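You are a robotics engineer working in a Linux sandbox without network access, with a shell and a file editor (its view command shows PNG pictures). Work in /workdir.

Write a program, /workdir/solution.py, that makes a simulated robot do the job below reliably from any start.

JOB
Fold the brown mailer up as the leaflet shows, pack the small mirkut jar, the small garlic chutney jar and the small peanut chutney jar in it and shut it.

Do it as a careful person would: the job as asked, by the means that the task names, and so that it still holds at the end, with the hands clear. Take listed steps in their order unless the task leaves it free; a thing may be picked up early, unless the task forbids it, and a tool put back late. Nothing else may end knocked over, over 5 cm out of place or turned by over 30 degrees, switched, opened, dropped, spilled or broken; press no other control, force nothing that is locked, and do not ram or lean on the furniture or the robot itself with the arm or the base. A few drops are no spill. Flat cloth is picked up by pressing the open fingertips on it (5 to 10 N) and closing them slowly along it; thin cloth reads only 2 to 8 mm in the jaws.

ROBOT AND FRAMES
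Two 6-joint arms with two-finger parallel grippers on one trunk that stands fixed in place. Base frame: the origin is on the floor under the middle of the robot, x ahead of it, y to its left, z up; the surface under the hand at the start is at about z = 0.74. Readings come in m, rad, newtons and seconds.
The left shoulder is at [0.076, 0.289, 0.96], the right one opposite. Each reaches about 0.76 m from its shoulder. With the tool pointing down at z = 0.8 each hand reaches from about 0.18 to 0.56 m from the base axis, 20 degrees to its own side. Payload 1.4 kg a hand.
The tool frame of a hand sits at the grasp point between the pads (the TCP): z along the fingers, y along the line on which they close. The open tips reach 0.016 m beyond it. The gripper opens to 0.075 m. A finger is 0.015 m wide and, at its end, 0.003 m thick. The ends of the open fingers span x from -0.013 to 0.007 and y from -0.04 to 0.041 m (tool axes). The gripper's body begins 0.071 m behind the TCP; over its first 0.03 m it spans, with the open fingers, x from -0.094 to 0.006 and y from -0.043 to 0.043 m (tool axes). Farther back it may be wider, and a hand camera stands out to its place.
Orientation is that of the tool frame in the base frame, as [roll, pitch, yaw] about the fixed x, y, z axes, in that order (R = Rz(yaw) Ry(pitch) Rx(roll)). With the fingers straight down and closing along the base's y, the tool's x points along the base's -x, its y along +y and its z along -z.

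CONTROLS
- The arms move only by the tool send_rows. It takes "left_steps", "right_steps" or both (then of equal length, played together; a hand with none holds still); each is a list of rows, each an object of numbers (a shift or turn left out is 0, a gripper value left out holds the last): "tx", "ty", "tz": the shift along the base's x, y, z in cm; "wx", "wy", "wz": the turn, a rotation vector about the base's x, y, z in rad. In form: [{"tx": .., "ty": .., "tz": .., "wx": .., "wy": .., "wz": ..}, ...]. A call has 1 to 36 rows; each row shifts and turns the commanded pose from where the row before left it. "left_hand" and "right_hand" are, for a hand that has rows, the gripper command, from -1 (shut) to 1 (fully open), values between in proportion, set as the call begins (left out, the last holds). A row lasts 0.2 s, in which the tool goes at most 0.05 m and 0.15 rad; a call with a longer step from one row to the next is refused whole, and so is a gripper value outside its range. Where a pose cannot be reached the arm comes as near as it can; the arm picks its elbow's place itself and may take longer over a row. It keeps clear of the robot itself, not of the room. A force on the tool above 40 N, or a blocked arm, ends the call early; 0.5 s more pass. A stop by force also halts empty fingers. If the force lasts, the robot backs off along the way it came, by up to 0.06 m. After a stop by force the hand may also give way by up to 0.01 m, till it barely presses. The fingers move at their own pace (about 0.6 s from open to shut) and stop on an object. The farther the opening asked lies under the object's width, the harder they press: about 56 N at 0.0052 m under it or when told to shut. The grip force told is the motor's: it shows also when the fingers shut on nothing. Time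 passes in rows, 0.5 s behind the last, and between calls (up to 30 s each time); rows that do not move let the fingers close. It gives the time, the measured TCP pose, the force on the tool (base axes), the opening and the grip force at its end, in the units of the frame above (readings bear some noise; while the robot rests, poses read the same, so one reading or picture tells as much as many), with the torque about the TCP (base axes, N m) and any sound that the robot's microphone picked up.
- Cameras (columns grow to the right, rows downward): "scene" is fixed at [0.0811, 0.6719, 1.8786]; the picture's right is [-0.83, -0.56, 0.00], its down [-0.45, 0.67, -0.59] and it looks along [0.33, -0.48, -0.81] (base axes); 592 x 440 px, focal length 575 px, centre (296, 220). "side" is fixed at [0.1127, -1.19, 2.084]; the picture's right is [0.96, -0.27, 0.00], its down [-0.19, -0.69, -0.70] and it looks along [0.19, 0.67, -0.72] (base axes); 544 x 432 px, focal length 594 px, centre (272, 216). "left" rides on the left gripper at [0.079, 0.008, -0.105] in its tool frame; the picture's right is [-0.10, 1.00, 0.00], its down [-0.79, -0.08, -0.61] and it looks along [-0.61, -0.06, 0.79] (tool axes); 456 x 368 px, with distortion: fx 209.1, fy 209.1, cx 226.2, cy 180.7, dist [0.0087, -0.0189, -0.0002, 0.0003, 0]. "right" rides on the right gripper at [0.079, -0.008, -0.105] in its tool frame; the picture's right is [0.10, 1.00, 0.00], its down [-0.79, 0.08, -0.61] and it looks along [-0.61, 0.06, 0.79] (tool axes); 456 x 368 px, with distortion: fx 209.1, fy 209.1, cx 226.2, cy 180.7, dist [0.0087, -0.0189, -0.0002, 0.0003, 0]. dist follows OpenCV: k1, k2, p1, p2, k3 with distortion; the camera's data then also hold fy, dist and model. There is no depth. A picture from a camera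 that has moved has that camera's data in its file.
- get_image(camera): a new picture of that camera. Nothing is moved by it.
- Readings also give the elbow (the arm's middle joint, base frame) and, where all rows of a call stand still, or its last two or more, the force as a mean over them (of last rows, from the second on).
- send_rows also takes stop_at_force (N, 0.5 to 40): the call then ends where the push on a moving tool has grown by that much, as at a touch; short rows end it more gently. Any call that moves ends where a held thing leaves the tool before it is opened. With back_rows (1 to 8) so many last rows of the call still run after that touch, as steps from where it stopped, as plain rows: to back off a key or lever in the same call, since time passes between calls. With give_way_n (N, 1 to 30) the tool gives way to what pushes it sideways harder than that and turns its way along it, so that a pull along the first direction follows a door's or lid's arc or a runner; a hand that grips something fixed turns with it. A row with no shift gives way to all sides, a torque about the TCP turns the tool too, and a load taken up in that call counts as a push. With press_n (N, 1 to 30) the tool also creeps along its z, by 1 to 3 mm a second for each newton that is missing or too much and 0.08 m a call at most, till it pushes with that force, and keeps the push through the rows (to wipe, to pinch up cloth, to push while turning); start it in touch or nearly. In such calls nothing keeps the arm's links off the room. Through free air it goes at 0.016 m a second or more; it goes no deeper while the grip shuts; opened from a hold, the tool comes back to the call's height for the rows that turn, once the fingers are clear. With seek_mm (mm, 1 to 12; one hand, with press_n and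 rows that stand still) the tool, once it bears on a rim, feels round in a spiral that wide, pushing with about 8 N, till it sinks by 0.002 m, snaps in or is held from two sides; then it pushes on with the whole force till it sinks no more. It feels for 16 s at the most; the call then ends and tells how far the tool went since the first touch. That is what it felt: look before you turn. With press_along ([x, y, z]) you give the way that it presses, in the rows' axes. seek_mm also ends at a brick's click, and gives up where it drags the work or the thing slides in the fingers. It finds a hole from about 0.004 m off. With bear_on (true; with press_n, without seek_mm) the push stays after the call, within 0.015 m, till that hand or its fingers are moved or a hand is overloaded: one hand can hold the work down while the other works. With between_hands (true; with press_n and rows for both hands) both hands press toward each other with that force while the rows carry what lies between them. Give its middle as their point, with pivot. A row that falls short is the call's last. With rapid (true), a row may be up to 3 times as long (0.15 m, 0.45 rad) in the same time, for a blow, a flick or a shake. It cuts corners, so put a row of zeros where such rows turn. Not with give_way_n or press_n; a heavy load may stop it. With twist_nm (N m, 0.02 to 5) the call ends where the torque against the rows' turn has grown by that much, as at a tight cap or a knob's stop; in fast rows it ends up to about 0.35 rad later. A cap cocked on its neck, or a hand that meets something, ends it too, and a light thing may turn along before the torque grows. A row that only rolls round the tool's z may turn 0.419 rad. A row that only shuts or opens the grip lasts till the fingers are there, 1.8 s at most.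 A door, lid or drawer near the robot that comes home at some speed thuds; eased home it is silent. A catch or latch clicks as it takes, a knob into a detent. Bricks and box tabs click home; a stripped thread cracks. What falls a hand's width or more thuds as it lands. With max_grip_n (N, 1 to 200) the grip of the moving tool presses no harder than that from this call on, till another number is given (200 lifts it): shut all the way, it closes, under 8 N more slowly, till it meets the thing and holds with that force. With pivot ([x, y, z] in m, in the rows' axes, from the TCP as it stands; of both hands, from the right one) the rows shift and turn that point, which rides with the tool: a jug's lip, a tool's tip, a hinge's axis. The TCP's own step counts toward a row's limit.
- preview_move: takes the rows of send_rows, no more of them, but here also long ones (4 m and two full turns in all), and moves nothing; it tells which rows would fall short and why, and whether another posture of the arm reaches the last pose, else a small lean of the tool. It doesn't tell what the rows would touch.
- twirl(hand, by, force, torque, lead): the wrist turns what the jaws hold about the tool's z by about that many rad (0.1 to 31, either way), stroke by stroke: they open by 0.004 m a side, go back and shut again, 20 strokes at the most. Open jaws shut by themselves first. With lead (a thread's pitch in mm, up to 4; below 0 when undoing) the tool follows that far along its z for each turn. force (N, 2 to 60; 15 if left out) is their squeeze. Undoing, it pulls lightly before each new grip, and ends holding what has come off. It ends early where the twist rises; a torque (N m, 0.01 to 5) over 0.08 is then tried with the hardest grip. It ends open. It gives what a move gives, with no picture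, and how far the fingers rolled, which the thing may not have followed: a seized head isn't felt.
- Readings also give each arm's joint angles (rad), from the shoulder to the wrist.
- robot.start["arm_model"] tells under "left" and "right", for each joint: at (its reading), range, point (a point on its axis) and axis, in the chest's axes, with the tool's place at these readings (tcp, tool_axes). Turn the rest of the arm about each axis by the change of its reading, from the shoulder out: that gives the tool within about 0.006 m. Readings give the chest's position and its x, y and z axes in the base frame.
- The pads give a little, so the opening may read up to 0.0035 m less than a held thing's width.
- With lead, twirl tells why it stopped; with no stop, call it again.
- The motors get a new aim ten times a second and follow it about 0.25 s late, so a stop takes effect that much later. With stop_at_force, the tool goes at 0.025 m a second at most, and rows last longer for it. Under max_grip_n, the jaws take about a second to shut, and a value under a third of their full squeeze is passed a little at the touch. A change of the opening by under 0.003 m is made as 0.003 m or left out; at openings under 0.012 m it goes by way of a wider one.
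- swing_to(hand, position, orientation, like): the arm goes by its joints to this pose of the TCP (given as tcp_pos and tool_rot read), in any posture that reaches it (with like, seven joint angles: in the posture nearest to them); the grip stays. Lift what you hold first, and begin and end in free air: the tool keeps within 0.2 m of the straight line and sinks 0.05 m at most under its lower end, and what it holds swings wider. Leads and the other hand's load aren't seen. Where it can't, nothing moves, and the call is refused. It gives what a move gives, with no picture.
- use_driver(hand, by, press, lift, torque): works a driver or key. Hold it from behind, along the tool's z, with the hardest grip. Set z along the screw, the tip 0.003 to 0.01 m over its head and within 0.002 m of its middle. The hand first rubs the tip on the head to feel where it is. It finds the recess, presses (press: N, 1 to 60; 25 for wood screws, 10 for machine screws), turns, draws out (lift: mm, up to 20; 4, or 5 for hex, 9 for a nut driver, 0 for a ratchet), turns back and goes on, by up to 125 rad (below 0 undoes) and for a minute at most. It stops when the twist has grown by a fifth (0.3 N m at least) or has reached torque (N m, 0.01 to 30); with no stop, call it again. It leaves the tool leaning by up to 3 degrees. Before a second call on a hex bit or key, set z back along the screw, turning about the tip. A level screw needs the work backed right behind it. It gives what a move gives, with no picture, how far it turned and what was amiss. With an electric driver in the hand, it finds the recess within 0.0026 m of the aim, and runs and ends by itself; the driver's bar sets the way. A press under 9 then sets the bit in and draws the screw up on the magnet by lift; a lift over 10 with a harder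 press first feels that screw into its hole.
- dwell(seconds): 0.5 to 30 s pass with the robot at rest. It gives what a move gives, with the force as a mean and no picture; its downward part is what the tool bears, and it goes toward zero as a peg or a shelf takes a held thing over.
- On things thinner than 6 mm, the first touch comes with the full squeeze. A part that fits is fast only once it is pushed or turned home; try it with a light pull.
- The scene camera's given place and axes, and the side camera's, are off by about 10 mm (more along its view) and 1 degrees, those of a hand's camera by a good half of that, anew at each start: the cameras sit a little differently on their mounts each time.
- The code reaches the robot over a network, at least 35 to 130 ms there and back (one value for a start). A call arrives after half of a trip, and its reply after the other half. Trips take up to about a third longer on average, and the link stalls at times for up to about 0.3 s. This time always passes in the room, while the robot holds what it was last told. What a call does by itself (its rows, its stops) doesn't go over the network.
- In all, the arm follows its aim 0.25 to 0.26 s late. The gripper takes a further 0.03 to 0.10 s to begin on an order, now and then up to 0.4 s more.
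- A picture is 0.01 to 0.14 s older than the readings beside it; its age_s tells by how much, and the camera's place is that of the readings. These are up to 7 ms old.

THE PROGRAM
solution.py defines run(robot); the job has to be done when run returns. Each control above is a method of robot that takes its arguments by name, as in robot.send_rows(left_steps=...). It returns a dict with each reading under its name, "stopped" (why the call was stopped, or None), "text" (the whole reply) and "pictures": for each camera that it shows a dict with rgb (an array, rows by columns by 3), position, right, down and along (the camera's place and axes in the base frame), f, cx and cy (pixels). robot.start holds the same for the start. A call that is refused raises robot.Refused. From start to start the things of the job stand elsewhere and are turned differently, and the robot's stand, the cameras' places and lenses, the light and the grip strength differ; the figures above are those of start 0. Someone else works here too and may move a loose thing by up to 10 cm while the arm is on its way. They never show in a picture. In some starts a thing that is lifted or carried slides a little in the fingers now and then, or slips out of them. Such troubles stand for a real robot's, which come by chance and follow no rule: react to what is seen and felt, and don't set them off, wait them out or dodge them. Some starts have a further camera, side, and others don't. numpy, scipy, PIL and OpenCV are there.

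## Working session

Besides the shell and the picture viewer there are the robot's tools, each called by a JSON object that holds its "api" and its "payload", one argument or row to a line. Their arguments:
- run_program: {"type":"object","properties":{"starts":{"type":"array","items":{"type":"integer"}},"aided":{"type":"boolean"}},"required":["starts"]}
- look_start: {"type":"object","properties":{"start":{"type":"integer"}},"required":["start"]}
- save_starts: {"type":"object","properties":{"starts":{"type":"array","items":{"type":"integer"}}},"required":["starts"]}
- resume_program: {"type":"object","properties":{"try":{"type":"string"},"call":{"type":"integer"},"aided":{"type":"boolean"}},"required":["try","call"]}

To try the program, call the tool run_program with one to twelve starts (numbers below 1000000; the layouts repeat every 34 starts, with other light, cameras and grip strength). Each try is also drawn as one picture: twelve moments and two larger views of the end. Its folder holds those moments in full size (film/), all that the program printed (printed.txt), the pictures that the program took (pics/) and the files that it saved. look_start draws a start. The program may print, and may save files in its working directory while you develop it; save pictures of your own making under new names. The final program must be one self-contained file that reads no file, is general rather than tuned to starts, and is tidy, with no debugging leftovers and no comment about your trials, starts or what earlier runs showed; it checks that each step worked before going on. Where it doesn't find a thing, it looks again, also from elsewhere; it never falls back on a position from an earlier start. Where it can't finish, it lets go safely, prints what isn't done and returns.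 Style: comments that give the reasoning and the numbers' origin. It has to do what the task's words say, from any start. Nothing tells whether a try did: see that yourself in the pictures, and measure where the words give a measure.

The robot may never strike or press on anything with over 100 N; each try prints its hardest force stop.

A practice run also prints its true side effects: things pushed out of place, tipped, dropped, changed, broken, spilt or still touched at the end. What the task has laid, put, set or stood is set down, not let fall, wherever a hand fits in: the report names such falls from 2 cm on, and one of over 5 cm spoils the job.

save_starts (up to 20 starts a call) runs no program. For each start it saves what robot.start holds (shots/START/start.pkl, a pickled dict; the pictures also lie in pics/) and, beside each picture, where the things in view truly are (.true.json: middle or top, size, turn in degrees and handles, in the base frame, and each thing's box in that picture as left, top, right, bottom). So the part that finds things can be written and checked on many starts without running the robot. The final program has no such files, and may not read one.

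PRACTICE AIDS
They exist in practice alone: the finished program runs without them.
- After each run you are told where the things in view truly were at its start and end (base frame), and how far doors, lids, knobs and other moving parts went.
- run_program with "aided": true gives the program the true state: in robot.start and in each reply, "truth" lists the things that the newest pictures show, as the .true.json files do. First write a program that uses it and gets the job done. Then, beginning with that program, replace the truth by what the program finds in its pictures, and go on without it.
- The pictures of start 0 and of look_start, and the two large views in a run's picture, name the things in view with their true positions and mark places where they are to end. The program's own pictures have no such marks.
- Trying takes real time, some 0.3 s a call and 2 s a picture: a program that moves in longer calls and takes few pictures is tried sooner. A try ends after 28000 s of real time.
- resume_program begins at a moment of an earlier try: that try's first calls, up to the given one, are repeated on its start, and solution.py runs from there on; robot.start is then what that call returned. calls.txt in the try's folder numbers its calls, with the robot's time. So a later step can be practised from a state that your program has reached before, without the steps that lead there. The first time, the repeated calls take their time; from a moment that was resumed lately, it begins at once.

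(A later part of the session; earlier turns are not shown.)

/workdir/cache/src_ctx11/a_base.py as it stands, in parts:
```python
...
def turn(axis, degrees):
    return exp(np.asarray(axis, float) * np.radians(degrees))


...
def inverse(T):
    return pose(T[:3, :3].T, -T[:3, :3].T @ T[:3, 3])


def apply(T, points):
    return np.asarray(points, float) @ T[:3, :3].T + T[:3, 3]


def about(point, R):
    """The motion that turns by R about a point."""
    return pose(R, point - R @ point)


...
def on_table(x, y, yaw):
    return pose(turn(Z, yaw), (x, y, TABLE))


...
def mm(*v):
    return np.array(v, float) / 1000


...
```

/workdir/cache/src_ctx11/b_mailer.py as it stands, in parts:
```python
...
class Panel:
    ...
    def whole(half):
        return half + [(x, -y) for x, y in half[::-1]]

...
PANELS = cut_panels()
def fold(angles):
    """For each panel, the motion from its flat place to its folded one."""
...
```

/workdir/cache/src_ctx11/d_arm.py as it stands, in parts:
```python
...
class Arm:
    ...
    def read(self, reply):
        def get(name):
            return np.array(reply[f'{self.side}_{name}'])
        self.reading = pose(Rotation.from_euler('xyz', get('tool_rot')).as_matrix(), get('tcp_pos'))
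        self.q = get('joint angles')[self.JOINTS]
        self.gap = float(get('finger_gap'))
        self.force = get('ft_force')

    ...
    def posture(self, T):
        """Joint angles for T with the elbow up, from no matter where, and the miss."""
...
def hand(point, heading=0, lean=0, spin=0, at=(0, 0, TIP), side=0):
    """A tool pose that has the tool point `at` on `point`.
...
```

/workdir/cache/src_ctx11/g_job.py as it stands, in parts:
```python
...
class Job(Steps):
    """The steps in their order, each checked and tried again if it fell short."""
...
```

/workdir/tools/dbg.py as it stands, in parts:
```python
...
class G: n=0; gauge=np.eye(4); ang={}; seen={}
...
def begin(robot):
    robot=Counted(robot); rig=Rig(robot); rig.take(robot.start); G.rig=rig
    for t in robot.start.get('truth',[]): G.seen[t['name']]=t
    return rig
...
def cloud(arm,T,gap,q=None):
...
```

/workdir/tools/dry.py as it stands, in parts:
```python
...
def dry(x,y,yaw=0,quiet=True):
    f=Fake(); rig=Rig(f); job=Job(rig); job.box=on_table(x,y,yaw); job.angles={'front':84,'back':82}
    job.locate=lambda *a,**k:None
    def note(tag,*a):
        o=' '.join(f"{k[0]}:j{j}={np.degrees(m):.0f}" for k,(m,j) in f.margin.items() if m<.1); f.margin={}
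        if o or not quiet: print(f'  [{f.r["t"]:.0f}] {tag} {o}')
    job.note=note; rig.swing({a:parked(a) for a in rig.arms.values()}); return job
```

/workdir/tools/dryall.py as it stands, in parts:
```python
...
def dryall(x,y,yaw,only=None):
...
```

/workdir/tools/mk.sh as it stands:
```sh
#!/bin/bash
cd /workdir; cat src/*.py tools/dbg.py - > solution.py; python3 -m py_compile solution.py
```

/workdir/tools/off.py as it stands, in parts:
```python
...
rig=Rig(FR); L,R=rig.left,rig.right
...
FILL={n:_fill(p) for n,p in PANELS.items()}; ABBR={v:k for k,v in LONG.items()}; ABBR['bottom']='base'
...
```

```bash
cd /workdir && tools/mk.sh <<'E'
def run(robot): whole(Job(begin(robot)))
E
cat tools/off.py | head -30; cat > /tmp/j.py <<'E'
import sys; sys.argv=['x']
exec(open('/workdir/tools/dryall.py').read())
job=dry(.427,.132,0); r=job.rig.right
A=dict.fromkeys(PANELS,90); A.update({'bottom':0,'lid':0,'tuck':0,'left wing':0,'right wing':0})
fr=fold(A); W={n:apply(job.box@fr[n],F) for n,F in FILL.items()}
for lean in (22,27,15):
  for y in (-54,0):
    foot=mm(2,y,3+5); T=job.box@about(foot,turn(Y,-6))@hand(foot+mm(0,0,18),90,lean); q,m=r.posture(T); P=cloud(r,T,.043,q); tr=cKDTree(P); o={}
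    for n,Q in W.items():
        d,j=tr.query(Q); k=d.argmin()
        if d[k]<.025: o[ABBR[n]]=(round(d[k]*1e3),(apply(inverse(T),P[j[k]])*1e3).round().tolist())
    print(lean,y,np.degrees(q).round(),o)
E
python3 /tmp/j.py
```

```text
exec(open('/workdir/tools/lib.py').read()); exec(open('/workdir/tools/dbg.py').read())
class FR: start=shot(0)[0]
rig=Rig(FR); L,R=rig.left,rig.right
BOXES=[on_table(*b) for b in((.39,.12,0),(.43,.12,0),(.39,.18,0))]
def chk(tag,gl=0,gr=0,fl=None,fr=None,**P):
    o=tag+': '
    for b in BOXES:
        C=[];C0=[]
        for k,T in P.items():
            a=L if k=='l' else R; f=fl if k=='l' else fr; W=b@T if f is None else a.pushing(b@T,f); q,m=a.posture(W); mg=np.minimum(q-a.limits[:,0],a.limits[:,1]-q); 
            o+=f"{k}:"+(f"MISS{m*1e3:.0f}" if m>1e-3 else f"j{mg.argmin()+1}={np.degrees(mg.min()):.0f}")+' '; C.append(cloud(a,W,gl if k=='l' else gr,q)); C0.append(cloud(a,b@T,gl if k=='l' else gr,a.posture(b@T)[0]))
        dk=min(map(deck,C))
        if dk<.02: o+=f'DECK{dk*1e3:.0f} '
        if len(C)==2: o+=f"d{clear(*C)*1e3:.0f}/{clear(*C0)*1e3:.0f} "
        o+='| '
    print(o,'low',[int(apply(T,_B)[:,2].min()*1e3) for T in P.values()])
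def h(p,*a,**k): return hand(mm(*p),*a,**k)
def _fill(p):
    o=(p.outline[:,:2]*1e3).astype('f'); lo,hi=o.min(0),o.max(0)
    g=[(x,y) for x in np.arange(lo[0],hi[0],5) for y in np.arange(lo[1],hi[1],5) if cv2.pointPolygonTest(o,(float(x),float(y)),False)>=0]
    g+=[tuple(a+(b-a)*t) for a,b in zip(o,np.roll(o,-1,0)) for t in np.linspace(0,1,max(2,int(np.linalg.norm(b-a)/4)))]
    return np.array([mm(x,y,1.5) for x,y in g])
FILL={n:_fill(p) for n,p in PANELS.items()}; ABBR={v:k for k,v in LONG.items()}; ABBR['bottom']='base'
_chk=chk
def chk(tag,gl=0,gr=0,fl=None,fr=None,A=None,near=10,**P):
    _chk(tag,gl,gr,fl,fr,**P)
    if A is None: return
    fr_=fold({LONG[k]:v for k,v in A.items()}); b=BOXES[0]; o=''
    for k,T in P.items():
        a=L if k=='l' else R; C=apply(inverse(b),cloud(a,b@T,gl if k=='l' else gr,a.posture(b@T)[0])); nb,nf=len(_B),2*len(_F)Traceback (most recent call last):
  File "/tmp/j.py", line 3, in <module>
    job=dry(.427,.132,0); r=job.rig.right
  File "<string>", line 25, in dry
  File "<string>", line 6, in swing
AttributeError: type object 'G' has no attribute 'job'
```

```bash
cd /workdir && sed -i 's/^job=dry(.427/G.job=None; job=dry(.427/' /tmp/j.py && python3 /tmp/j.py; cat tools/lib.py | head -12
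```

```text
22 -54 [ 45.  54.  71.  34.  79. -44.] {'base': (19, [8.0, 23.0, 16.0]), 'F': (10, [8.0, 41.0, -40.0]), 'B': (22, [4.0, -39.0, -32.0]), 'L': (19, [2.0, -46.0, -64.0]), 'T': (2, [-72.0, -79.0, -173.0]), 'rfe': (13, [8.0, 41.0, -40.0]), 'rbe': (17, [8.0, -32.0, -32.0]), 'rO': (15, [8.0, 41.0, -46.0]), 'rT': (9, [8.0, 41.0, -42.0]), 'rI': (9, [8.0, 41.0, -42.0]), 'rW': (19, [8.0, -45.0, -64.0])}
22 0 [ 49.  65.  50.  44.  80. -40.] {'base': (19, [8.0, 23.0, 16.0]), 'F': (10, [8.0, 41.0, -40.0]), 'B': (22, [4.0, -39.0, -32.0]), 'L': (19, [8.0, -45.0, -64.0]), 'T': (1, [-96.0, -75.0, -137.0])}
27 -54 [ 44.  51.  78.  27.  75. -44.] {'base': (19, [8.0, 24.0, 16.0]), 'F': (10, [8.0, 44.0, -48.0]), 'B': (21, [8.0, -41.0, -40.0]), 'L': (19, [-4.0, -45.0, -64.0]), 'T': (2, [-109.0, -76.0, -133.0]), 'rfe': (8, [8.0, 42.0, -42.0]), 'rbe': (12, [8.0, -37.0, -34.0]), 'rO': (10, [8.0, 44.0, -48.0]), 'rT': (4, [8.0, 42.0, -42.0]), 'rI': (4, [8.0, 42.0, -42.0]), 'rW': (18, [8.0, -45.0, -64.0])}
27 0 [ 48.  61.  60.  35.  76. -40.] {'base': (18, [8.0, 24.0, 16.0]), 'F': (10, [8.0, 44.0, -48.0]), 'B': (21, [8.0, -41.0, -40.0]), 'L': (18, [8.0, -45.0, -64.0]), 'T': (2, [-78.0, -76.0, -155.0])}
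15 -54 [ 47.  60.  60.  45.  84. -43.] {'base': (20, [8.0, 23.0, 16.0]), 'F': (11, [8.0, 41.0, -40.0]), 'B': (23, [4.0, -39.0, -32.0]), 'L': (19, [8.0, -45.0, -64.0]), 'T': (1, [-112.0, -78.0, -151.0]), 'rfe': (20, [8.0, 41.0, -40.0]), 'rbe': (22, [8.0, -33.0, -30.0]), 'rO': (22, [8.0, 41.0, -42.0]), 'rT': (16, [8.0, 41.0, -40.0]), 'rI': (16, [8.0, 41.0, -40.0]), 'rW': (20, [8.0, -45.0, -64.0])}
15 0 [ 51.  79.  21.  64.  85. -39.] {'base': (20, [8.0, 23.0, 16.0]), 'F': (11, [8.0, 41.0, -40.0]), 'B': (23, [4.0, -39.0, -32.0]), 'L': (19, [8.0, -45.0, -64.0]), 'T': (1, [-112.0, -79.0, -168.0])}
import glob,pickle,json,sys
exec(''.join(open(f).read() for f in sorted(glob.glob('/workdir/src/*.py'))))
np.set_printoptions(precision=3,suppress=True,linewidth=200)
def shot(n):
    s=pickle.load(open(f'/workdir/shots/{n}/start.pkl','rb')); T={}
    for f in glob.glob(f'/workdir/shots/{n}/pics/*.true.json')+glob.glob(f'/workdir/shots/{n}/*.true.json'):
        j=json.load(open(f)); j=j if isinstance(j,list) else j.get('things',j)
        for t in j: T[t['name']]=t
    return s,T
```

```bash
cd /workdir && cat > /tmp/j.py <<'E'
import sys,itertools; sys.argv=['x']
exec(open('/workdir/tools/dryall.py').read())
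G.job=None; job=dry(.427,.132,0); r=job.rig.right
A=dict.fromkeys(PANELS,90); A.update({'bottom':0,'lid':2,'tuck':0,'left wing':0,'right wing':0})
fr=fold(A); names=[n for n in FILL if n in('front','back','lid','tuck','right rim','right wing','left wing')]
Q=np.vstack([apply(fr[n],FILL[n]) for n in names]); own=np.concatenate([[i]*len(FILL[n]) for i,n in enumerate(names)]); tq=cKDTree(Q)
for y in (48,0,-48):
  res=[]
  for head,tilt,x,lean in itertools.product((90,75,60),(-3,-6,-10),(2,8,14),(18,22,27)):
    worst=(1,'');ms=0
    for b in ((.435,.145,-2),(.405,.08,8)):
      box=on_table(*b)
      for yy,z,gap in((y-6,5,.043),(y,0,.054),(y-6,50,.043)):
        foot=mm(x,yy,3+z); T=box@about(foot,turn(Y,tilt))@hand(foot+mm(0,0,18),head,lean); q,m=r.posture(T); ms=max(ms,m)
        d,j=tq.query(apply(inverse(box),cloud(r,T,gap,q)[::2]),distance_upper_bound=.03); k=d.argmin()
        if d[k]<worst[0]: worst=(d[k],names[own[j[k]]])
    res.append((round(min(worst[0],.03)*1e3,1),worst[1],round(ms*1e3),head,tilt,x,lean))
  print(y); [print('  ',k) for k in sorted(res,key=lambda k:-k[0]+k[2])[:6]]
E
python3 /tmp/j.py
```

```text
48
   (np.float64(1.4), 'tuck', 0, 75, -10, 14, 27)
   (np.float64(1.1), 'front', 0, 75, -10, 2, 27)
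   (np.float64(1.0), 'front', 0, 90, -10, 2, 27)
   (np.float64(1.0), 'front', 0, 75, -10, 8, 27)
   (np.float64(0.9), 'front', 0, 60, -10, 2, 27)
   (np.float64(0.7), 'front', 0, 60, -6, 2, 27)
0
   (np.float64(2.4), 'tuck', 0, 90, -6, 2, 27)
   (np.float64(1.8), 'tuck', 0, 90, -10, 8, 22)
   (np.float64(1.6), 'tuck', 0, 90, -6, 8, 22)
   (np.float64(1.5), 'lid', 0, 60, -10, 8, 22)
   (np.float64(1.4), 'tuck', 0, 90, -10, 8, 27)
   (np.float64(1.4), 'tuck', 0, 90, -10, 14, 22)
-48
   (np.float64(2.6), 'tuck', 0, 90, -6, 2, 22)
   (np.float64(2.5), 'tuck', 0, 90, -6, 8, 22)
   (np.float64(2.2), 'tuck', 0, 90, -6, 2, 27)
   (np.float64(2.2), 'tuck', 0, 90, -10, 14, 22)
   (np.float64(2.1), 'front', 0, 75, -10, 8, 22)
   (np.float64(1.9), 'tuck', 0, 90, -3, 2, 18)
```

```bash
cd /workdir && python3 tools/lg.py 073_start44 '== fold_side_right' '== fold_side_left' | sed -E 's/ (lfe|lbe|lO|lT|lI)[=~]-?[0-9]+//g; s/\([0-9]+,[0-9]+,-?[0-9]+\) y-?[0-9]+ //; s/the force on the tool passed its limit at/F>/; s/\(the readings are from after the stop\)//' | cut -c1-170
```

```text
##### 073_start44

== fold_side_right_outer call 284
[534] a14: F=87 B=87 rfe=83 rbe=80 rT=23 rI=33 L~3
[538] swept: F=86 B=83 rfe=88 rbe~80 rT=18 rI=29 L=3 r tip[-6 -54 131] lag[1 1 -6] E[1 1 -2] g51.0
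[541] free: F=86 B=83 rfe~88 rbe~80 rT=7 rI=14 L=3
[544] down: F=85 B=81 rfe=90 rbe=90 rO=90 rT=58 rI=70 L~3 r tip[27 -74 44] lag[-6 -6 -16] E[1 0 -4] g51.0
[546] 34: F=85 B=81 rfe=90 rbe=90 rO=90 rT=58 rI=89 L~3 r tip[31 -84 37 ] lag[-6 -7 -17] E[2 0 -4] g34.3
[550] low: F=85 B=81 rfe=90 rbe=89 rO=90 rT=57 rI=106 L~3 r tip[34 -88 26] lag[-2 -1 -4] E[2 1 -4] g24.5
[553] drawn: F=85 B=81 rfe=90 rbe=90 rO=90 rT=59 rI=120 L~3 r tip[35 -96 28] lag[18 14 34] E[-2 -0 7] g8.8
[555] squeezed: F=85 B=81 rfe=90 rbe=90 rO=90 rT=59 rI=120 L~3 r tip[35 -96 28] lag[18 14 34] E[-2 -0 7] g8.3
[560] press 20: F=85 B=82 rfe=90 rbe=90 rO=90 rT=60 rI=119 L~3 r tip[28 -96 19] lag[-68 -52 -82 ] E[-4 -3 -10] g8.8
[561] squeezed: F=85 B=82 rfe=90 rbe=90 rO=90 rT=60 rI=119 L~3 r tip[29 -96 19] lag[-68 -52 -82] E[-4 -3 -10] g8.3
[563] loose: F=85 B=82 rfe=90 rbe=90 rO=90 rT=66 rI=111 L~3 r tip[26 -96 15] lag[-66 -53 -78] E[-4 -3 -9 ] g14.5
[567] low: F=85 B=82 rfe=89 rbe=89 rO=89 rT=55 rI=109 L~3 r tip[32 -88 25] lag[-0 -1 -3] E[1 0 -2 ] g24.0
[570] drawn: F=85 B=82 rfe=90 rbe=90 rO=90 rT=59 rI=121 L~3 r tip[34 -96 28 ] lag[19 14 35] E[-2 -0 7] g8.5
[572] squeezed: F=85 B=82 rfe=90 rbe=90 rO=90 rT=59 rI=121 L~3 r tip[33 -96 28] lag[19 14 34] E[-1 -0 7] g8.5
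[577] press 24: F=85 B=82 rfe=90 rbe=90 rO=90 rT=61 rI=119 L~3 r tip[26 -97 17] lag[-82 -64 -93] E[-6 -4 -10] g8.8
[579] squeezed: F=85 B=82 rfe=90 rbe=90 rO=90 rT=61 rI=119 L~3 r tip[27 -97 17 ] lag[-82 -64 -93] E[-6 -4 -10] g8.5
 STOP stopped in row 1 (right hand): F> 41 N 
BLOCKED a hand was stopped: stopped in row 1 (right hand): F> 41 N 
LOC [588] fold_side right outer: (370,96,3) B82 rO52 rT36>52 rI72>55
LOC [592] fold_side right outer: (370,96,3) rO52 rT36>55 rI72>54
 mailer [369.3 103.7] 3 err [-0.8 8.2 -0.6]
[607] down: F=85 B=80 rfe=84 rbe=80 rO=52 rT=36 rI=72 L=2 l tip[-61 -19 40] lag[1 -2 3] E[1 0 1] g36.0
[609] held: F=87 B=79 rfe=84 rbe=80 rO=51 rT=36 rI=72 L=2 l tip[-57 -20 39] lag[1 -2 4] E[1 0 2] g2.2
[610] drag: F=87 B=78 rfe=84 rbe=80 rO=51 rT=36 rI=72 L=2 l tip[-58 -20 38] lag[3 -2 5] E[2 0 2] g2.2
[611] drag: F=87 B=77 rfe=84 rbe=80 rO=51 rT=36 rI=72 L=2 l tip[-58 -19 39] lag[3 -3 4] E[2 -0 2] g2.2
 mailer [415.5 124. ] 3 err [0.2 11.8 -0.5]
[616] slid: F=87 B=77 rfe=84 rbe=80 rO=51 rT=36 rI=72 L=2 l tip[-69 -17 169] lag[11 -4 10] E[1 -0 4] g36.2
LOC [620] recentre: (415,112,3) B77 rT36>55 rI72>54
[634] down: F=86 B=92 rfe=88 rbe=149 rO=83 rT=23 rI=89 L~2 r tip[20 -82 65 ] lag[3 2 -36 ] E[7 3 -12] g52.5
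[635] 34: F=86 B=92 rfe=89 rbe=148 rO=86 rT=6 rI=105 L~2 r tip[31 -84 67] lag[-6 -7 -46] E[7 3 -13 ] g37.2
 STOP stopped in row 1 (left hand): F> 43 N 
BLOCKED a hand was stopped: stopped in row 1 (left hand): F> 43 N 
LOC [644] fold_side right outer: (414,119,5) B86 rbe86 rO52 rT27>48 rI72>52
[659] down: F=85 B=85 rfe=89 rbe=89 rO=88 rT=39 rI=98 r tip[19 -76 31] lag[3 -4 -2 ] E[1 -0 -1] g52.0
[661] 34: F=85 B=85 rfe=89 rbe=89 rO=89 rT=45 rI=110 r tip[23 -85 24] lag[2 -6 -4] E[1 -0 -1] g34.3
[666] low: F=85 B=85 rfe=89 rbe=89 rO=89 rT=48 rI=116 r tip[33 -90 22] lag[-1 1 -0] E[3 1 -2] g24.0
[669] drawn: F=85 B=85 rfe=90 rbe=90 rO=90 rT=58 rI=121 r tip[32 -95 26] lag[20 13 37 ] E[-2 -1 8] g8.8
[671] squeezed: F=85 B=85 rfe=90 rbe=90 rO=90 rT=60 rI=120 r tip[32 -95 26] lag[20 13 37] E[-2 -1 8] g8.8
[676] press 20: F=86 B=85 rfe=90 rbe=90 rO=90 rT=63 rI=117 r tip[27 -95 14] lag[-65 -55 -77] E[-4 -3 -9] g9.0
[677] squeezed: F=86 B=85 rfe=90 rbe=90 rO=90 rT=63 rI=116 r tip[27 -95 14] lag[-64 -55 -77] E[-4 -3 -9] g8.5
[679] loose: F=85 B=85 rfe=90 rbe=90 rO=90 rT=70 rI=108 r tip[27 -93 13] lag[-65 -57 -76] E[-4 -3 -8] g14.5
[684] squeezed: F=85 B=85 rfe=90 rbe=90 rO=90 rT=68 rI=112 r tip[31 -95 20] lag[1 0 -1] E[0 0 -1] g8.5
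[688] press 24: F=85 B=85 rfe=90 rbe=90 rO=90 rT=69 rI=111 r tip[26 -96 12] lag[-79 -67 -88] E[-6 -4 -9] g9.0
[690] squeezed: F=85 B=85 rfe=90 rbe=90 rO=90 rT=70 rI=110 r tip[26 -96 12 ] lag[-79 -67 -88] E[-6 -4 -9] g8.5
[692] loose: F=85 B=85 rfe=90 rbe=90 rO=90 rT=69 rI=109 r tip[25 -94 11] lag[-78 -68 -87] E[-6 -4 -8] g14.5
[696] low: F=85 B=85 rfe=89 rbe=89 rO=89 rT=57 rI=107 r tip[31 -88 22] lag[1 -1 0] E[0 -0 -0] g24.3
[699] drawn: F=85 B=85 rfe=90 rbe=90 rO=90 rT=60 rI=119 r tip[32 -96 25] lag[20 14 38] E[-2 -1 8] g8.5
[701] squeezed: F=85 B=85 rfe=90 rbe=90 rO=90 rT=60 rI=119 r tip[32 -96 25] lag[20 14 38] E[-2 -1 8] g8.5
[706] press 26: F=85 B=85 rfe=90 rbe=90 rO=90 rT=61 rI=118 r tip[23 -98 8] lag[-84 -71 -90] E[-6 -4 -9] g8.5
[708] squeezed: F=85 B=85 rfe=90 rbe=90 rO=90 rT=62 rI=118 r tip[24 -97 9] lag[-85 -71 -90] E[-6 -5 -8] g8.5
 STOP stopped in row 1 (right hand): F> 40 N 
BLOCKED a hand was stopped: stopped in row 1 (right hand): F> 40 N 
LOC [717] fold_side right outer: (415,119,6) rfe90>84 rbe90>84 rO90 rT86>115 rI93>70
== fold_side_left_outer call 396
```

```bash
cd /workdir && python3 tools/lg.py 073_start37 '== fold_side_right' '== mirkut' | sed -E 's/\([0-9]+,[0-9]+,-?[0-9]+\) y-?[0-9]+ //; s/the force on the tool passed its limit at/F>/; s/\(the readings are from after the stop\)//' | cut -c1-190 | grep -v -E 'mailer|drag|slid|held'
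```

```text
##### 073_start37

== fold_side_right_outer call 285
[546] down: F=87 B=88 rfe=84 lfe=82 rbe=84 lbe=85 L=3 l tip[-58 -28 45] lag[-0 -0 -1] E[-0 -0 -0] g36.5
LOC [566] recentre: (418,119,2)
[581] a14: F=88 B=86 rfe=84 lfe=82 rbe=84 lbe=85 rT=23 rI=22 L~3
[585] swept: F=87 B=85 rfe=89 lfe=82 rbe~84 lbe=85 rO=84 rT=22 rI=17 L=3 r tip[-5 -56 128] lag[-0 2 -3] E[0 1 -1] g51.3
[587] free: F=87 B=85 rfe~89 lfe=82 rbe~84 lbe=85 rO~84 rT=11 rI=9 L=3
[591] down: F=86 B=84 rfe=90 lfe=82 rbe=90 lbe=85 rO=90 rT=72 rI=22 L~3 r tip[35 -73 72] lag[-13 -7 -43] E[4 2 -10] g51.6
[593] 34: F=86 B=84 rfe=96 lfe=82 rbe=94 lbe=85 rO=91 rT=77 rI=20 L~3 r tip[42 -81 71] lag[-16 -10 -51] E[5 2 -11 ] g33.5
[598] low: F=86 B=84 rfe=97 lfe=82 rbe=94 lbe=85 rO=91 rT=80 rI=18 L~3 r tip[56 -84 72] lag[-24 -5 -50] E[3 3 -13] g23.2
[600] drawn: F=86 B=84 rfe=90 lfe=82 rbe=90 lbe=85 rO=90 rT=71 rI=10 L~3 r tip[66 -85 79] lag[-15 3 -16] E[-1 1 -2] g0.0
[602] squeezed: F=86 B=84 rfe=90 lfe=82 rbe=90 lbe=84 rO=90 rT=71 rI=10 L~3 r tip[66 -85 79] lag[-15 3 -16] E[-1 1 -2] g0.0
 STOP stopped in row 13 (right hand): the arm was blocked (hand on something outside)
BLOCKED a hand was stopped: stopped in row 13 (right hand): the arm was blocked (hand on something outside)
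LOC [616] fold_side right outer: (374,142,-10) B74 rO51 rT50>18 rI9>45
LOC [620] fold_side right outer: (374,142,-10) rO51 rT50>20 rI9>44
[636] down: F=86 B=74 rfe=84 lfe=82 rbe=84 lbe=84 rO=36 rT=69 rI=13 l tip[-59 -35 42] lag[-0 2 2] E[1 1 1] g35.9
LOC [651] recentre: (417,125,3) rO40 rT50>16 rI9>46
[666] down: F=87 B=75 rfe=90 lfe=82 rbe=93 lbe=84 rO=90 rT=53 rI=85 r tip[22 -75 31] lag[0 -5 -2] E[0 -0 -0] g51.3
[670] 34: F=87 B=76 rfe=89 lfe=82 rbe=89 lbe=84 rO=89 rT=44 rI=109 r tip[26 -84 30 ] lag[-1 -8 -10] E[1 -0 -2] g32.1
[677] low: F=87 B=78 rfe=90 lfe=82 rbe=89 lbe=84 rO=90 rT=48 rI=112 r tip[30 -86 30] lag[2 -3 -8] E[5 1 -6] g24.6
[680] drawn: F=87 B=78 rfe=90 lfe=82 rbe=89 lbe=84 rO=90 rT=50 rI=112 r tip[32 -87 33] lag[20 5 30] E[-0 -1 5] g22.7
[682] squeezed: F=87 B=79 rfe=90 lfe=82 rbe=90 lbe=84 rO=90 rT=56 rI=123 r tip[32 -93 33] lag[20 11 30] E[-0 -0 5] g8.1
[687] press 20: F=87 B=81 rfe=90 lfe=82 rbe=90 lbe=84 rO=90 rT=60 rI=120 r tip[29 -95 18] lag[-64 -58 -82] E[-4 -3 -9] g8.9
[689] squeezed: F=87 B=81 rfe=90 lfe=82 rbe=90 lbe=84 rO=90 rT=60 rI=120 r tip[29 -95 18] lag[-64 -58 -82] E[-4 -3 -9] g8.4
[691] loose: F=87 B=82 rfe=90 lfe=82 rbe=90 lbe=84 rO=90 rT=69 rI=106 r tip[28 -93 17] lag[-64 -60 -80] E[-4 -4 -9] g14.3
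[695] squeezed: F=86 B=82 rfe=90 lfe=82 rbe=90 lbe=84 rO=90 rT=69 rI=111 r tip[33 -94 22] lag[-1 -1 -3] E[0 0 -1] g8.4
[700] press 24: F=86 B=82 rfe=90 lfe=82 rbe=90 lbe=84 rO=90 rT=72 rI=108 r tip[27 -96 15] lag[-78 -70 -91] E[-6 -4 -9 ] g8.9
[702] squeezed: F=86 B=83 rfe=90 lfe=82 rbe=90 lbe=84 rO=90 rT=72 rI=108 r tip[27 -96 14 ] lag[-77 -69 -90] E[-6 -4 -9] g8.4
 extra {'heard': 'click, click'}
[703] loose: F=88 B=83 rfe=90 lfe=82 rbe=90 lbe=84 rO=90 rT=83 rI=97 r tip[26 -95 13] lag[-77 -70 -89] E[-6 -5 -9] g14.3
LOC [713] fold_side right outer: (421,128,3) B87 rfe90>85 rbe90>85 rO90 rT84>96 rI95>90
== fold_side_left_outer call 405
[731] a14: F=88 B=88 rfe=90 lfe=82 rbe=90 lbe~84 rO=90 rT=84 rI=95 lT=9 lI=9
[735] swept: F=88 B=88 rfe=90 lfe=82 rbe=90 lbe=84 rO=90 rT=84 rI=95 lT~9 lI~9 l tip[-16 54 120 ] lag[11 -1 5] E[1 -0 0] g51.6
[737] free: F=88 B=88 rfe=90 lfe~82 rbe=90 lbe~84 rO=90 rT=84 rI=95 lT=4 lI=8
[741] down: F=90 B=91 rfe=90 lfe=70 rbe=90 lbe=62 rO=90 rT=84 rI=95 lT=4 lI~8 l tip[24 94 34] lag[-3 -15 -4] E[0 -3 -2] g51.6
[743] 34: F=90 B=91 rfe=90 lfe=84 rbe=90 lbe=84 rO=90 rT=84 rI=95 lT=4 lI~8 l tip[13 90 14] lag[11 -0 7] E[1 0 0] g32.7
[746] low: F=91 B=91 rfe=90 lfe=86 rbe=90 lbe=86 rO=90 rT=84 rI=95 lT=4 lI~8 l tip[31 89 22] lag[1 -0 0] E[3 -0 -2] g24.0
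[750] drawn: F=91 B=90 rfe=90 lfe=91 rbe=90 lbe=91 rO=90 rT=84 rI=95 lT=4 lI~8 l tip[29 96 29] lag[28 -7 28] E[-0 -0 5] g2.7
[752] squeezed: F=91 B=90 rfe=90 lfe=91 rbe=90 lbe=91 rO=90 rT=84 rI=95 lT=4 lI~8 l tip[29 96 29] lag[28 -8 28] E[-0 -0 5] g2.2
[756] press 20: F=91 B=91 rfe=90 lfe=91 rbe=90 lbe=92 rO=90 rT=84 rI=95 lT=4 lI~8 l tip[27 98 15] lag[-74 21 -53] E[-10 2 -0 ] g2.7
[758] squeezed: F=91 B=91 rfe=90 lfe=91 rbe=90 lbe=91 rO=90 rT=84 rI=95 lT=4 lI~8 l tip[27 99 15] lag[-74 20 -53 ] E[-10 2 -0 ] g2.2
[760] loose: F=91 B=91 rfe=90 lfe=90 rbe=90 lbe=92 rO=90 rT=84 rI=95 lT=4 lI~8 l tip[25 94 14] lag[-73 25 -52] E[-9 2 0] g14.0
[764] squeezed: F=91 B=91 rfe=90 lfe=91 rbe=90 lbe=91 rO=90 rT=84 rI=95 lT=4 lI~8 l tip[28 97 17 ] lag[4 -2 2 ] E[1 -0 -0] g2.2
[768] press 24: F=91 B=91 rfe=90 lfe=91 rbe=90 lbe=92 rO=90 rT=84 rI=95 lT=4 lI~8 l tip[20 100 9] lag[-85 24 -55] E[-12 2 2] g2.7
[769] squeezed: F=91 B=91 rfe=90 lfe=91 rbe=90 lbe=91 rO=90 rT=84 rI=95 lT=4 lI~8 l tip[20 100 8] lag[-85 24 -55] E[-12 2 2] g2.2
[771] loose: F=91 B=91 rfe=90 lfe=92 rbe=90 lbe=94 rO=90 rT=84 rI=95 lT=4 lI~8 l tip[20 94 9 ] lag[-85 30 -55] E[-12 3 2] g14.0
[775] squeezed: F=91 B=91 rfe=90 lfe=91 rbe=90 lbe=91 rO=90 rT=84 rI=95 lT=4 lI~8 l tip[28 96 17 ] lag[4 -1 2 ] E[1 -0 -0] g2.2
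[780] press 26: F=91 B=91 rfe=90 lfe=91 rbe=90 lbe=92 rO=90 rT=84 rI=95 lT=4 lI~8 l tip[20 100 8] lag[-93 26 -58] E[-13 2 3] g2.7
[781] squeezed: F=91 B=91 rfe=90 lfe=91 rbe=90 lbe=92 rO=90 rT=84 rI=95 lT=4 lI~8 l tip[20 100 8] lag[-93 26 -58] E[-13 2 3] g2.2
[783] loose: F=91 B=91 rfe=90 lfe=92 rbe=90 lbe=95 rO=90 rT=84 rI=95 lT=4 lI~8 l tip[20 94 8] lag[-94 33 -58] E[-14 4 4] g14.0
[787] squeezed: F=91 B=91 rfe=90 lfe=91 rbe=90 lbe=91 rO=90 rT=84 rI=95 lT=4 lI~8 l tip[28 97 17] lag[4 -2 2] E[1 -0 -1] g2.2
[792] press 26: F=91 B=91 rfe=90 lfe=92 rbe=90 lbe=92 rO=90 rT=84 rI=95 lT=4 lI~8 l tip[20 100 9] lag[-94 26 -59] E[-14 2 3 ] g2.7
[793] squeezed: F=91 B=91 rfe=90 lfe=92 rbe=90 lbe=91 rO=90 rT=84 rI=95 lT=4 lI~8 l tip[21 100 9] lag[-95 26 -59] E[-14 2 3] g2.2
[795] loose: F=91 B=91 rfe=90 lfe=92 rbe=90 lbe=94 rO=90 rT=84 rI=95 lT=4 lI~8 l tip[20 94 9] lag[-93 32 -59] E[-14 4 4] g14.0
LOC [806] fold_side left outer: (426,131,0) B91 rT84>90 rI95>90 lO0 lT4 lI8>3
[824] a14: F=91 B=91 rfe=90 lfe=84 rbe=90 lbe~84 rO=90 rT=84 rI=95 lT=14 lI=23
[828] swept: F=90 B=90 rfe=90 lfe~84 rbe=90 lbe~84 rO=90 rT=84 rI=95 lT=15 lI=19 l tip[-16 55 120] lag[11 -2 5] E[1 -1 0] g51.0
[830] free: F=90 B=90 rfe=90 lfe~84 rbe=90 lbe~84 rO=90 rT=84 rI=95 lT=8 lI=11
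[834] down: F~90 B=90 rfe=90 lfe=90 rbe=90 lbe=90 rO=90 rT=84 rI=95 lO=90 lT=98 lI=37 l tip[18 75 31] lag[2 3 -1] E[1 0 -1] g51.0
[835] 34: F~90 B=90 rfe=90 lfe=90 rbe=90 lbe=90 rO=90 rT=84 rI=95 lO=90 lT=98 lI=59 l tip[21 85 20] lag[4 5 2] E[1 1 -0] g32.7
[840] low: F~90 B=90 rfe=90 lfe=90 rbe=90 lbe=90 rO=90 rT=84 rI=95 lO=89 lT=90 lI=75 l tip[22 88 20] lag[10 1 2] E[6 0 -6] g24.3
[843] drawn: F~90 B=90 rfe=90 lfe=90 rbe=90 lbe=90 rO=90 rT=84 rI=95 lO=89 lT=74 lI=99 l tip[23 92 27] lag[34 -3 31 ] E[1 1 5] g15.1
[845] squeezed: F~90 B=90 rfe=90 lfe=90 rbe=90 lbe=90 rO=90 rT=84 rI=95 lO=90 lT=78 lI=103 l tip[23 96 27] lag[34 -7 31] E[1 -0 5] g8.9
 extra {'heard': 'click, click'}
[850] press 20: F~90 B=90 rfe=90 lfe=90 rbe=90 lbe=90 rO=90 rT=84 rI=95 lO=90 lT=89 lI=91 l tip[18 99 14] lag[-69 16 -54] E[-5 1 -5] g9.2
[852] loose: F~90 B=90 rfe=90 lfe=90 rbe=90 lbe=90 rO=90 rT=84 rI=95 lO=90 lT=89 lI=90 l tip[19 97 14] lag[-69 18 -54] E[-5 1 -5] g14.3
LOC [861] fold_side left outer: (427,132,0) lfe90>79 lbe90>84 rT84>90 rI95>90 lO90 lT89>100 lI90
== mirkut call 477
```

```bash
cd /workdir && for d in runs/07[123]_*; do echo $d; grep -E '\] (a14|swept|down|34|drawn|loose): |click' $d/printed.txt | grep -E 'O[=~]|click|a14' | sed -E 's/\([0-9]+,[0-9]+,-?[0-9]+\) y-?[0-9]+ t[0-9]+ //; s/ (L|lfe|lbe)[=~]-?[0-9]+//g; s/^\[[0-9]+\] //; s/[=~]//g' | awk '/a14/{n++; k=0} {k++} k<=5{printf "%s | ", $0} k==5{print ""}' | cut -c1-330; done
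```

```text
runs/071_start13
runs/071_start15
a14: F87 B84 rfe82 rbe82 rO3 rT22 rI23 | swept: F85 B83 rfe88 rbe82 rO82 rT19 rI21 | down: F84 B82 rfe90 rbe90 rO90 rT72 rI51 | 34: F84 B83 rfe90 rbe90 rO90 rT76 rI68 | loose: F84 B83 rfe90 rbe90 rO90 rT70 rI109 | 
a14: F88 B88 rfe90 rbe90 rO90 rT88 rI92 lT9 lI10 | swept: F88 B88 rfe90 rbe90 rO90 rT88 rI92 lT15 lI11 | down: F88 B88 rfe90 rbe90 rO90 rT88 rI92 lO90 lT99 lI34 | 34: F88 B88 rfe90 rbe90 rO90 rT88 rI92 lO90 lT99 lI50 |    extra {'heard': 'click, click'} | 
runs/071_start32
a14: F86 B86 rfe82 rbe84 rT25 rI26 | swept: F84 B85 rfe88 rbe84 rO82 rT20 rI20 | down: F84 B84 rfe90 rbe90 rO88 rT92 rI33 | 34: F85 B85 rfe91 rbe91 rO90 rT93 rI46 | loose: F85 B85 rfe90 rbe90 rO90 rT82 rI84 | 
runs/072_start32
a14: F86 B86 rO2 rT18 rI19 | swept: F84 B85 rO85 rT18 rI22 | down: F84 B84 rO90 rT90 rI34 | 34: F84 B84 rO90 rT91 rI55 | drawn: F85 B85 rO89 rT83 rI85 | 
a14: F88 B88 rO90 rT93 rI86 lT17 lI18 | swept: F88 B88 rO90 rT93 rI86 lT22 lI16 | down: F88 B88 rO90 rT93 rI86 lO88 lT98 lI30 | 34: F88 B88 rO90 rT93 rI86 lO90 lT98 lI54 | drawn: F88 B88 rO90 rT93 rI86 lO89 lT96 lI67 | 
runs/073_start35
a14: F87 B81 rfe83 rbe81 rT15 rI16 | swept: F85 B80 rfe90 rbe81 rO90 rT10 rI14 | down: F85 B79 rfe90 rbe95 rO90 rT68 rI60 | 34: F85 B79 rfe90 rbe93 rO90 rT63 rI84 | drawn: F85 B80 rfe90 rbe90 rO90 rT59 rI121 | 
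a14: F88 B88 rfe90 rbe90 rO90 rT87 rI92 lT10 lI10 | swept: F88 B88 rfe90 rbe90 rO90 rT87 rI92 lT14 lI11 | down: F88 B88 rfe90 rbe90 rO90 rT87 rI92 lO89 lT98 lI37 | 34: F88 B88 rfe90 rbe90 rO90 rT87 rI92 lO89 lT98 lI58 | drawn: F88 B88 rfe90 rbe90 rO90 rT87 rI92 lO89 lT85 lI82 | 
runs/073_start37
a14: F88 B86 rfe84 rbe84 rT23 rI22 | swept: F87 B85 rfe89 rbe84 rO84 rT22 rI17 | down: F86 B84 rfe90 rbe90 rO90 rT72 rI22 | 34: F86 B84 rfe96 rbe94 rO91 rT77 rI20 | drawn: F86 B84 rfe90 rbe90 rO90 rT71 rI10 | 
a14: F88 B88 rfe90 rbe90 rO90 rT84 rI95 lT9 lI9 | swept: F88 B88 rfe90 rbe90 rO90 rT84 rI95 lT9 lI9 | down: F90 B91 rfe90 rbe90 rO90 rT84 rI95 lT4 lI8 | 34: F90 B91 rfe90 rbe90 rO90 rT84 rI95 lT4 lI8 | drawn: F91 B90 rfe90 rbe90 rO90 rT84 rI95 lT4 lI8 | 
a14: F91 B91 rfe90 rbe90 rO90 rT84 rI95 lT14 lI23 | swept: F90 B90 rfe90 rbe90 rO90 rT84 rI95 lT15 lI19 | down: F90 B90 rfe90 rbe90 rO90 rT84 rI95 lO90 lT98 lI37 | 34: F90 B90 rfe90 rbe90 rO90 rT84 rI95 lO90 lT98 lI59 | drawn: F90 B90 rfe90 rbe90 rO90 rT84 rI95 lO89 lT74 lI99 | 
runs/073_start44
a14: F87 B87 rfe83 rbe80 rT23 rI33 | down: F85 B81 rfe90 rbe90 rO90 rT58 rI70 | 34: F85 B81 rfe90 rbe90 rO90 rT58 rI89 | drawn: F85 B81 rfe90 rbe90 rO90 rT59 rI120 | loose: F85 B82 rfe90 rbe90 rO90 rT66 rI111 | 
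a14: F88 B88 rfe90 rbe90 rO90 rT86 rI93 lT9 lI9 | swept: F88 B88 rfe90 rbe90 rO90 rT86 rI93 lT13 lI10 | down: F88 B88 rfe90 rbe90 rO90 rT86 rI93 lO89 lT98 lI35 | 34: F88 B88 rfe90 rbe90 rO90 rT86 rI93 lO89 lT98 lI57 | drawn: F88 B88 rfe90 rbe90 rO90 rT86 rI93 lO89 lT86 lI81 | 
runs/073_start47
```

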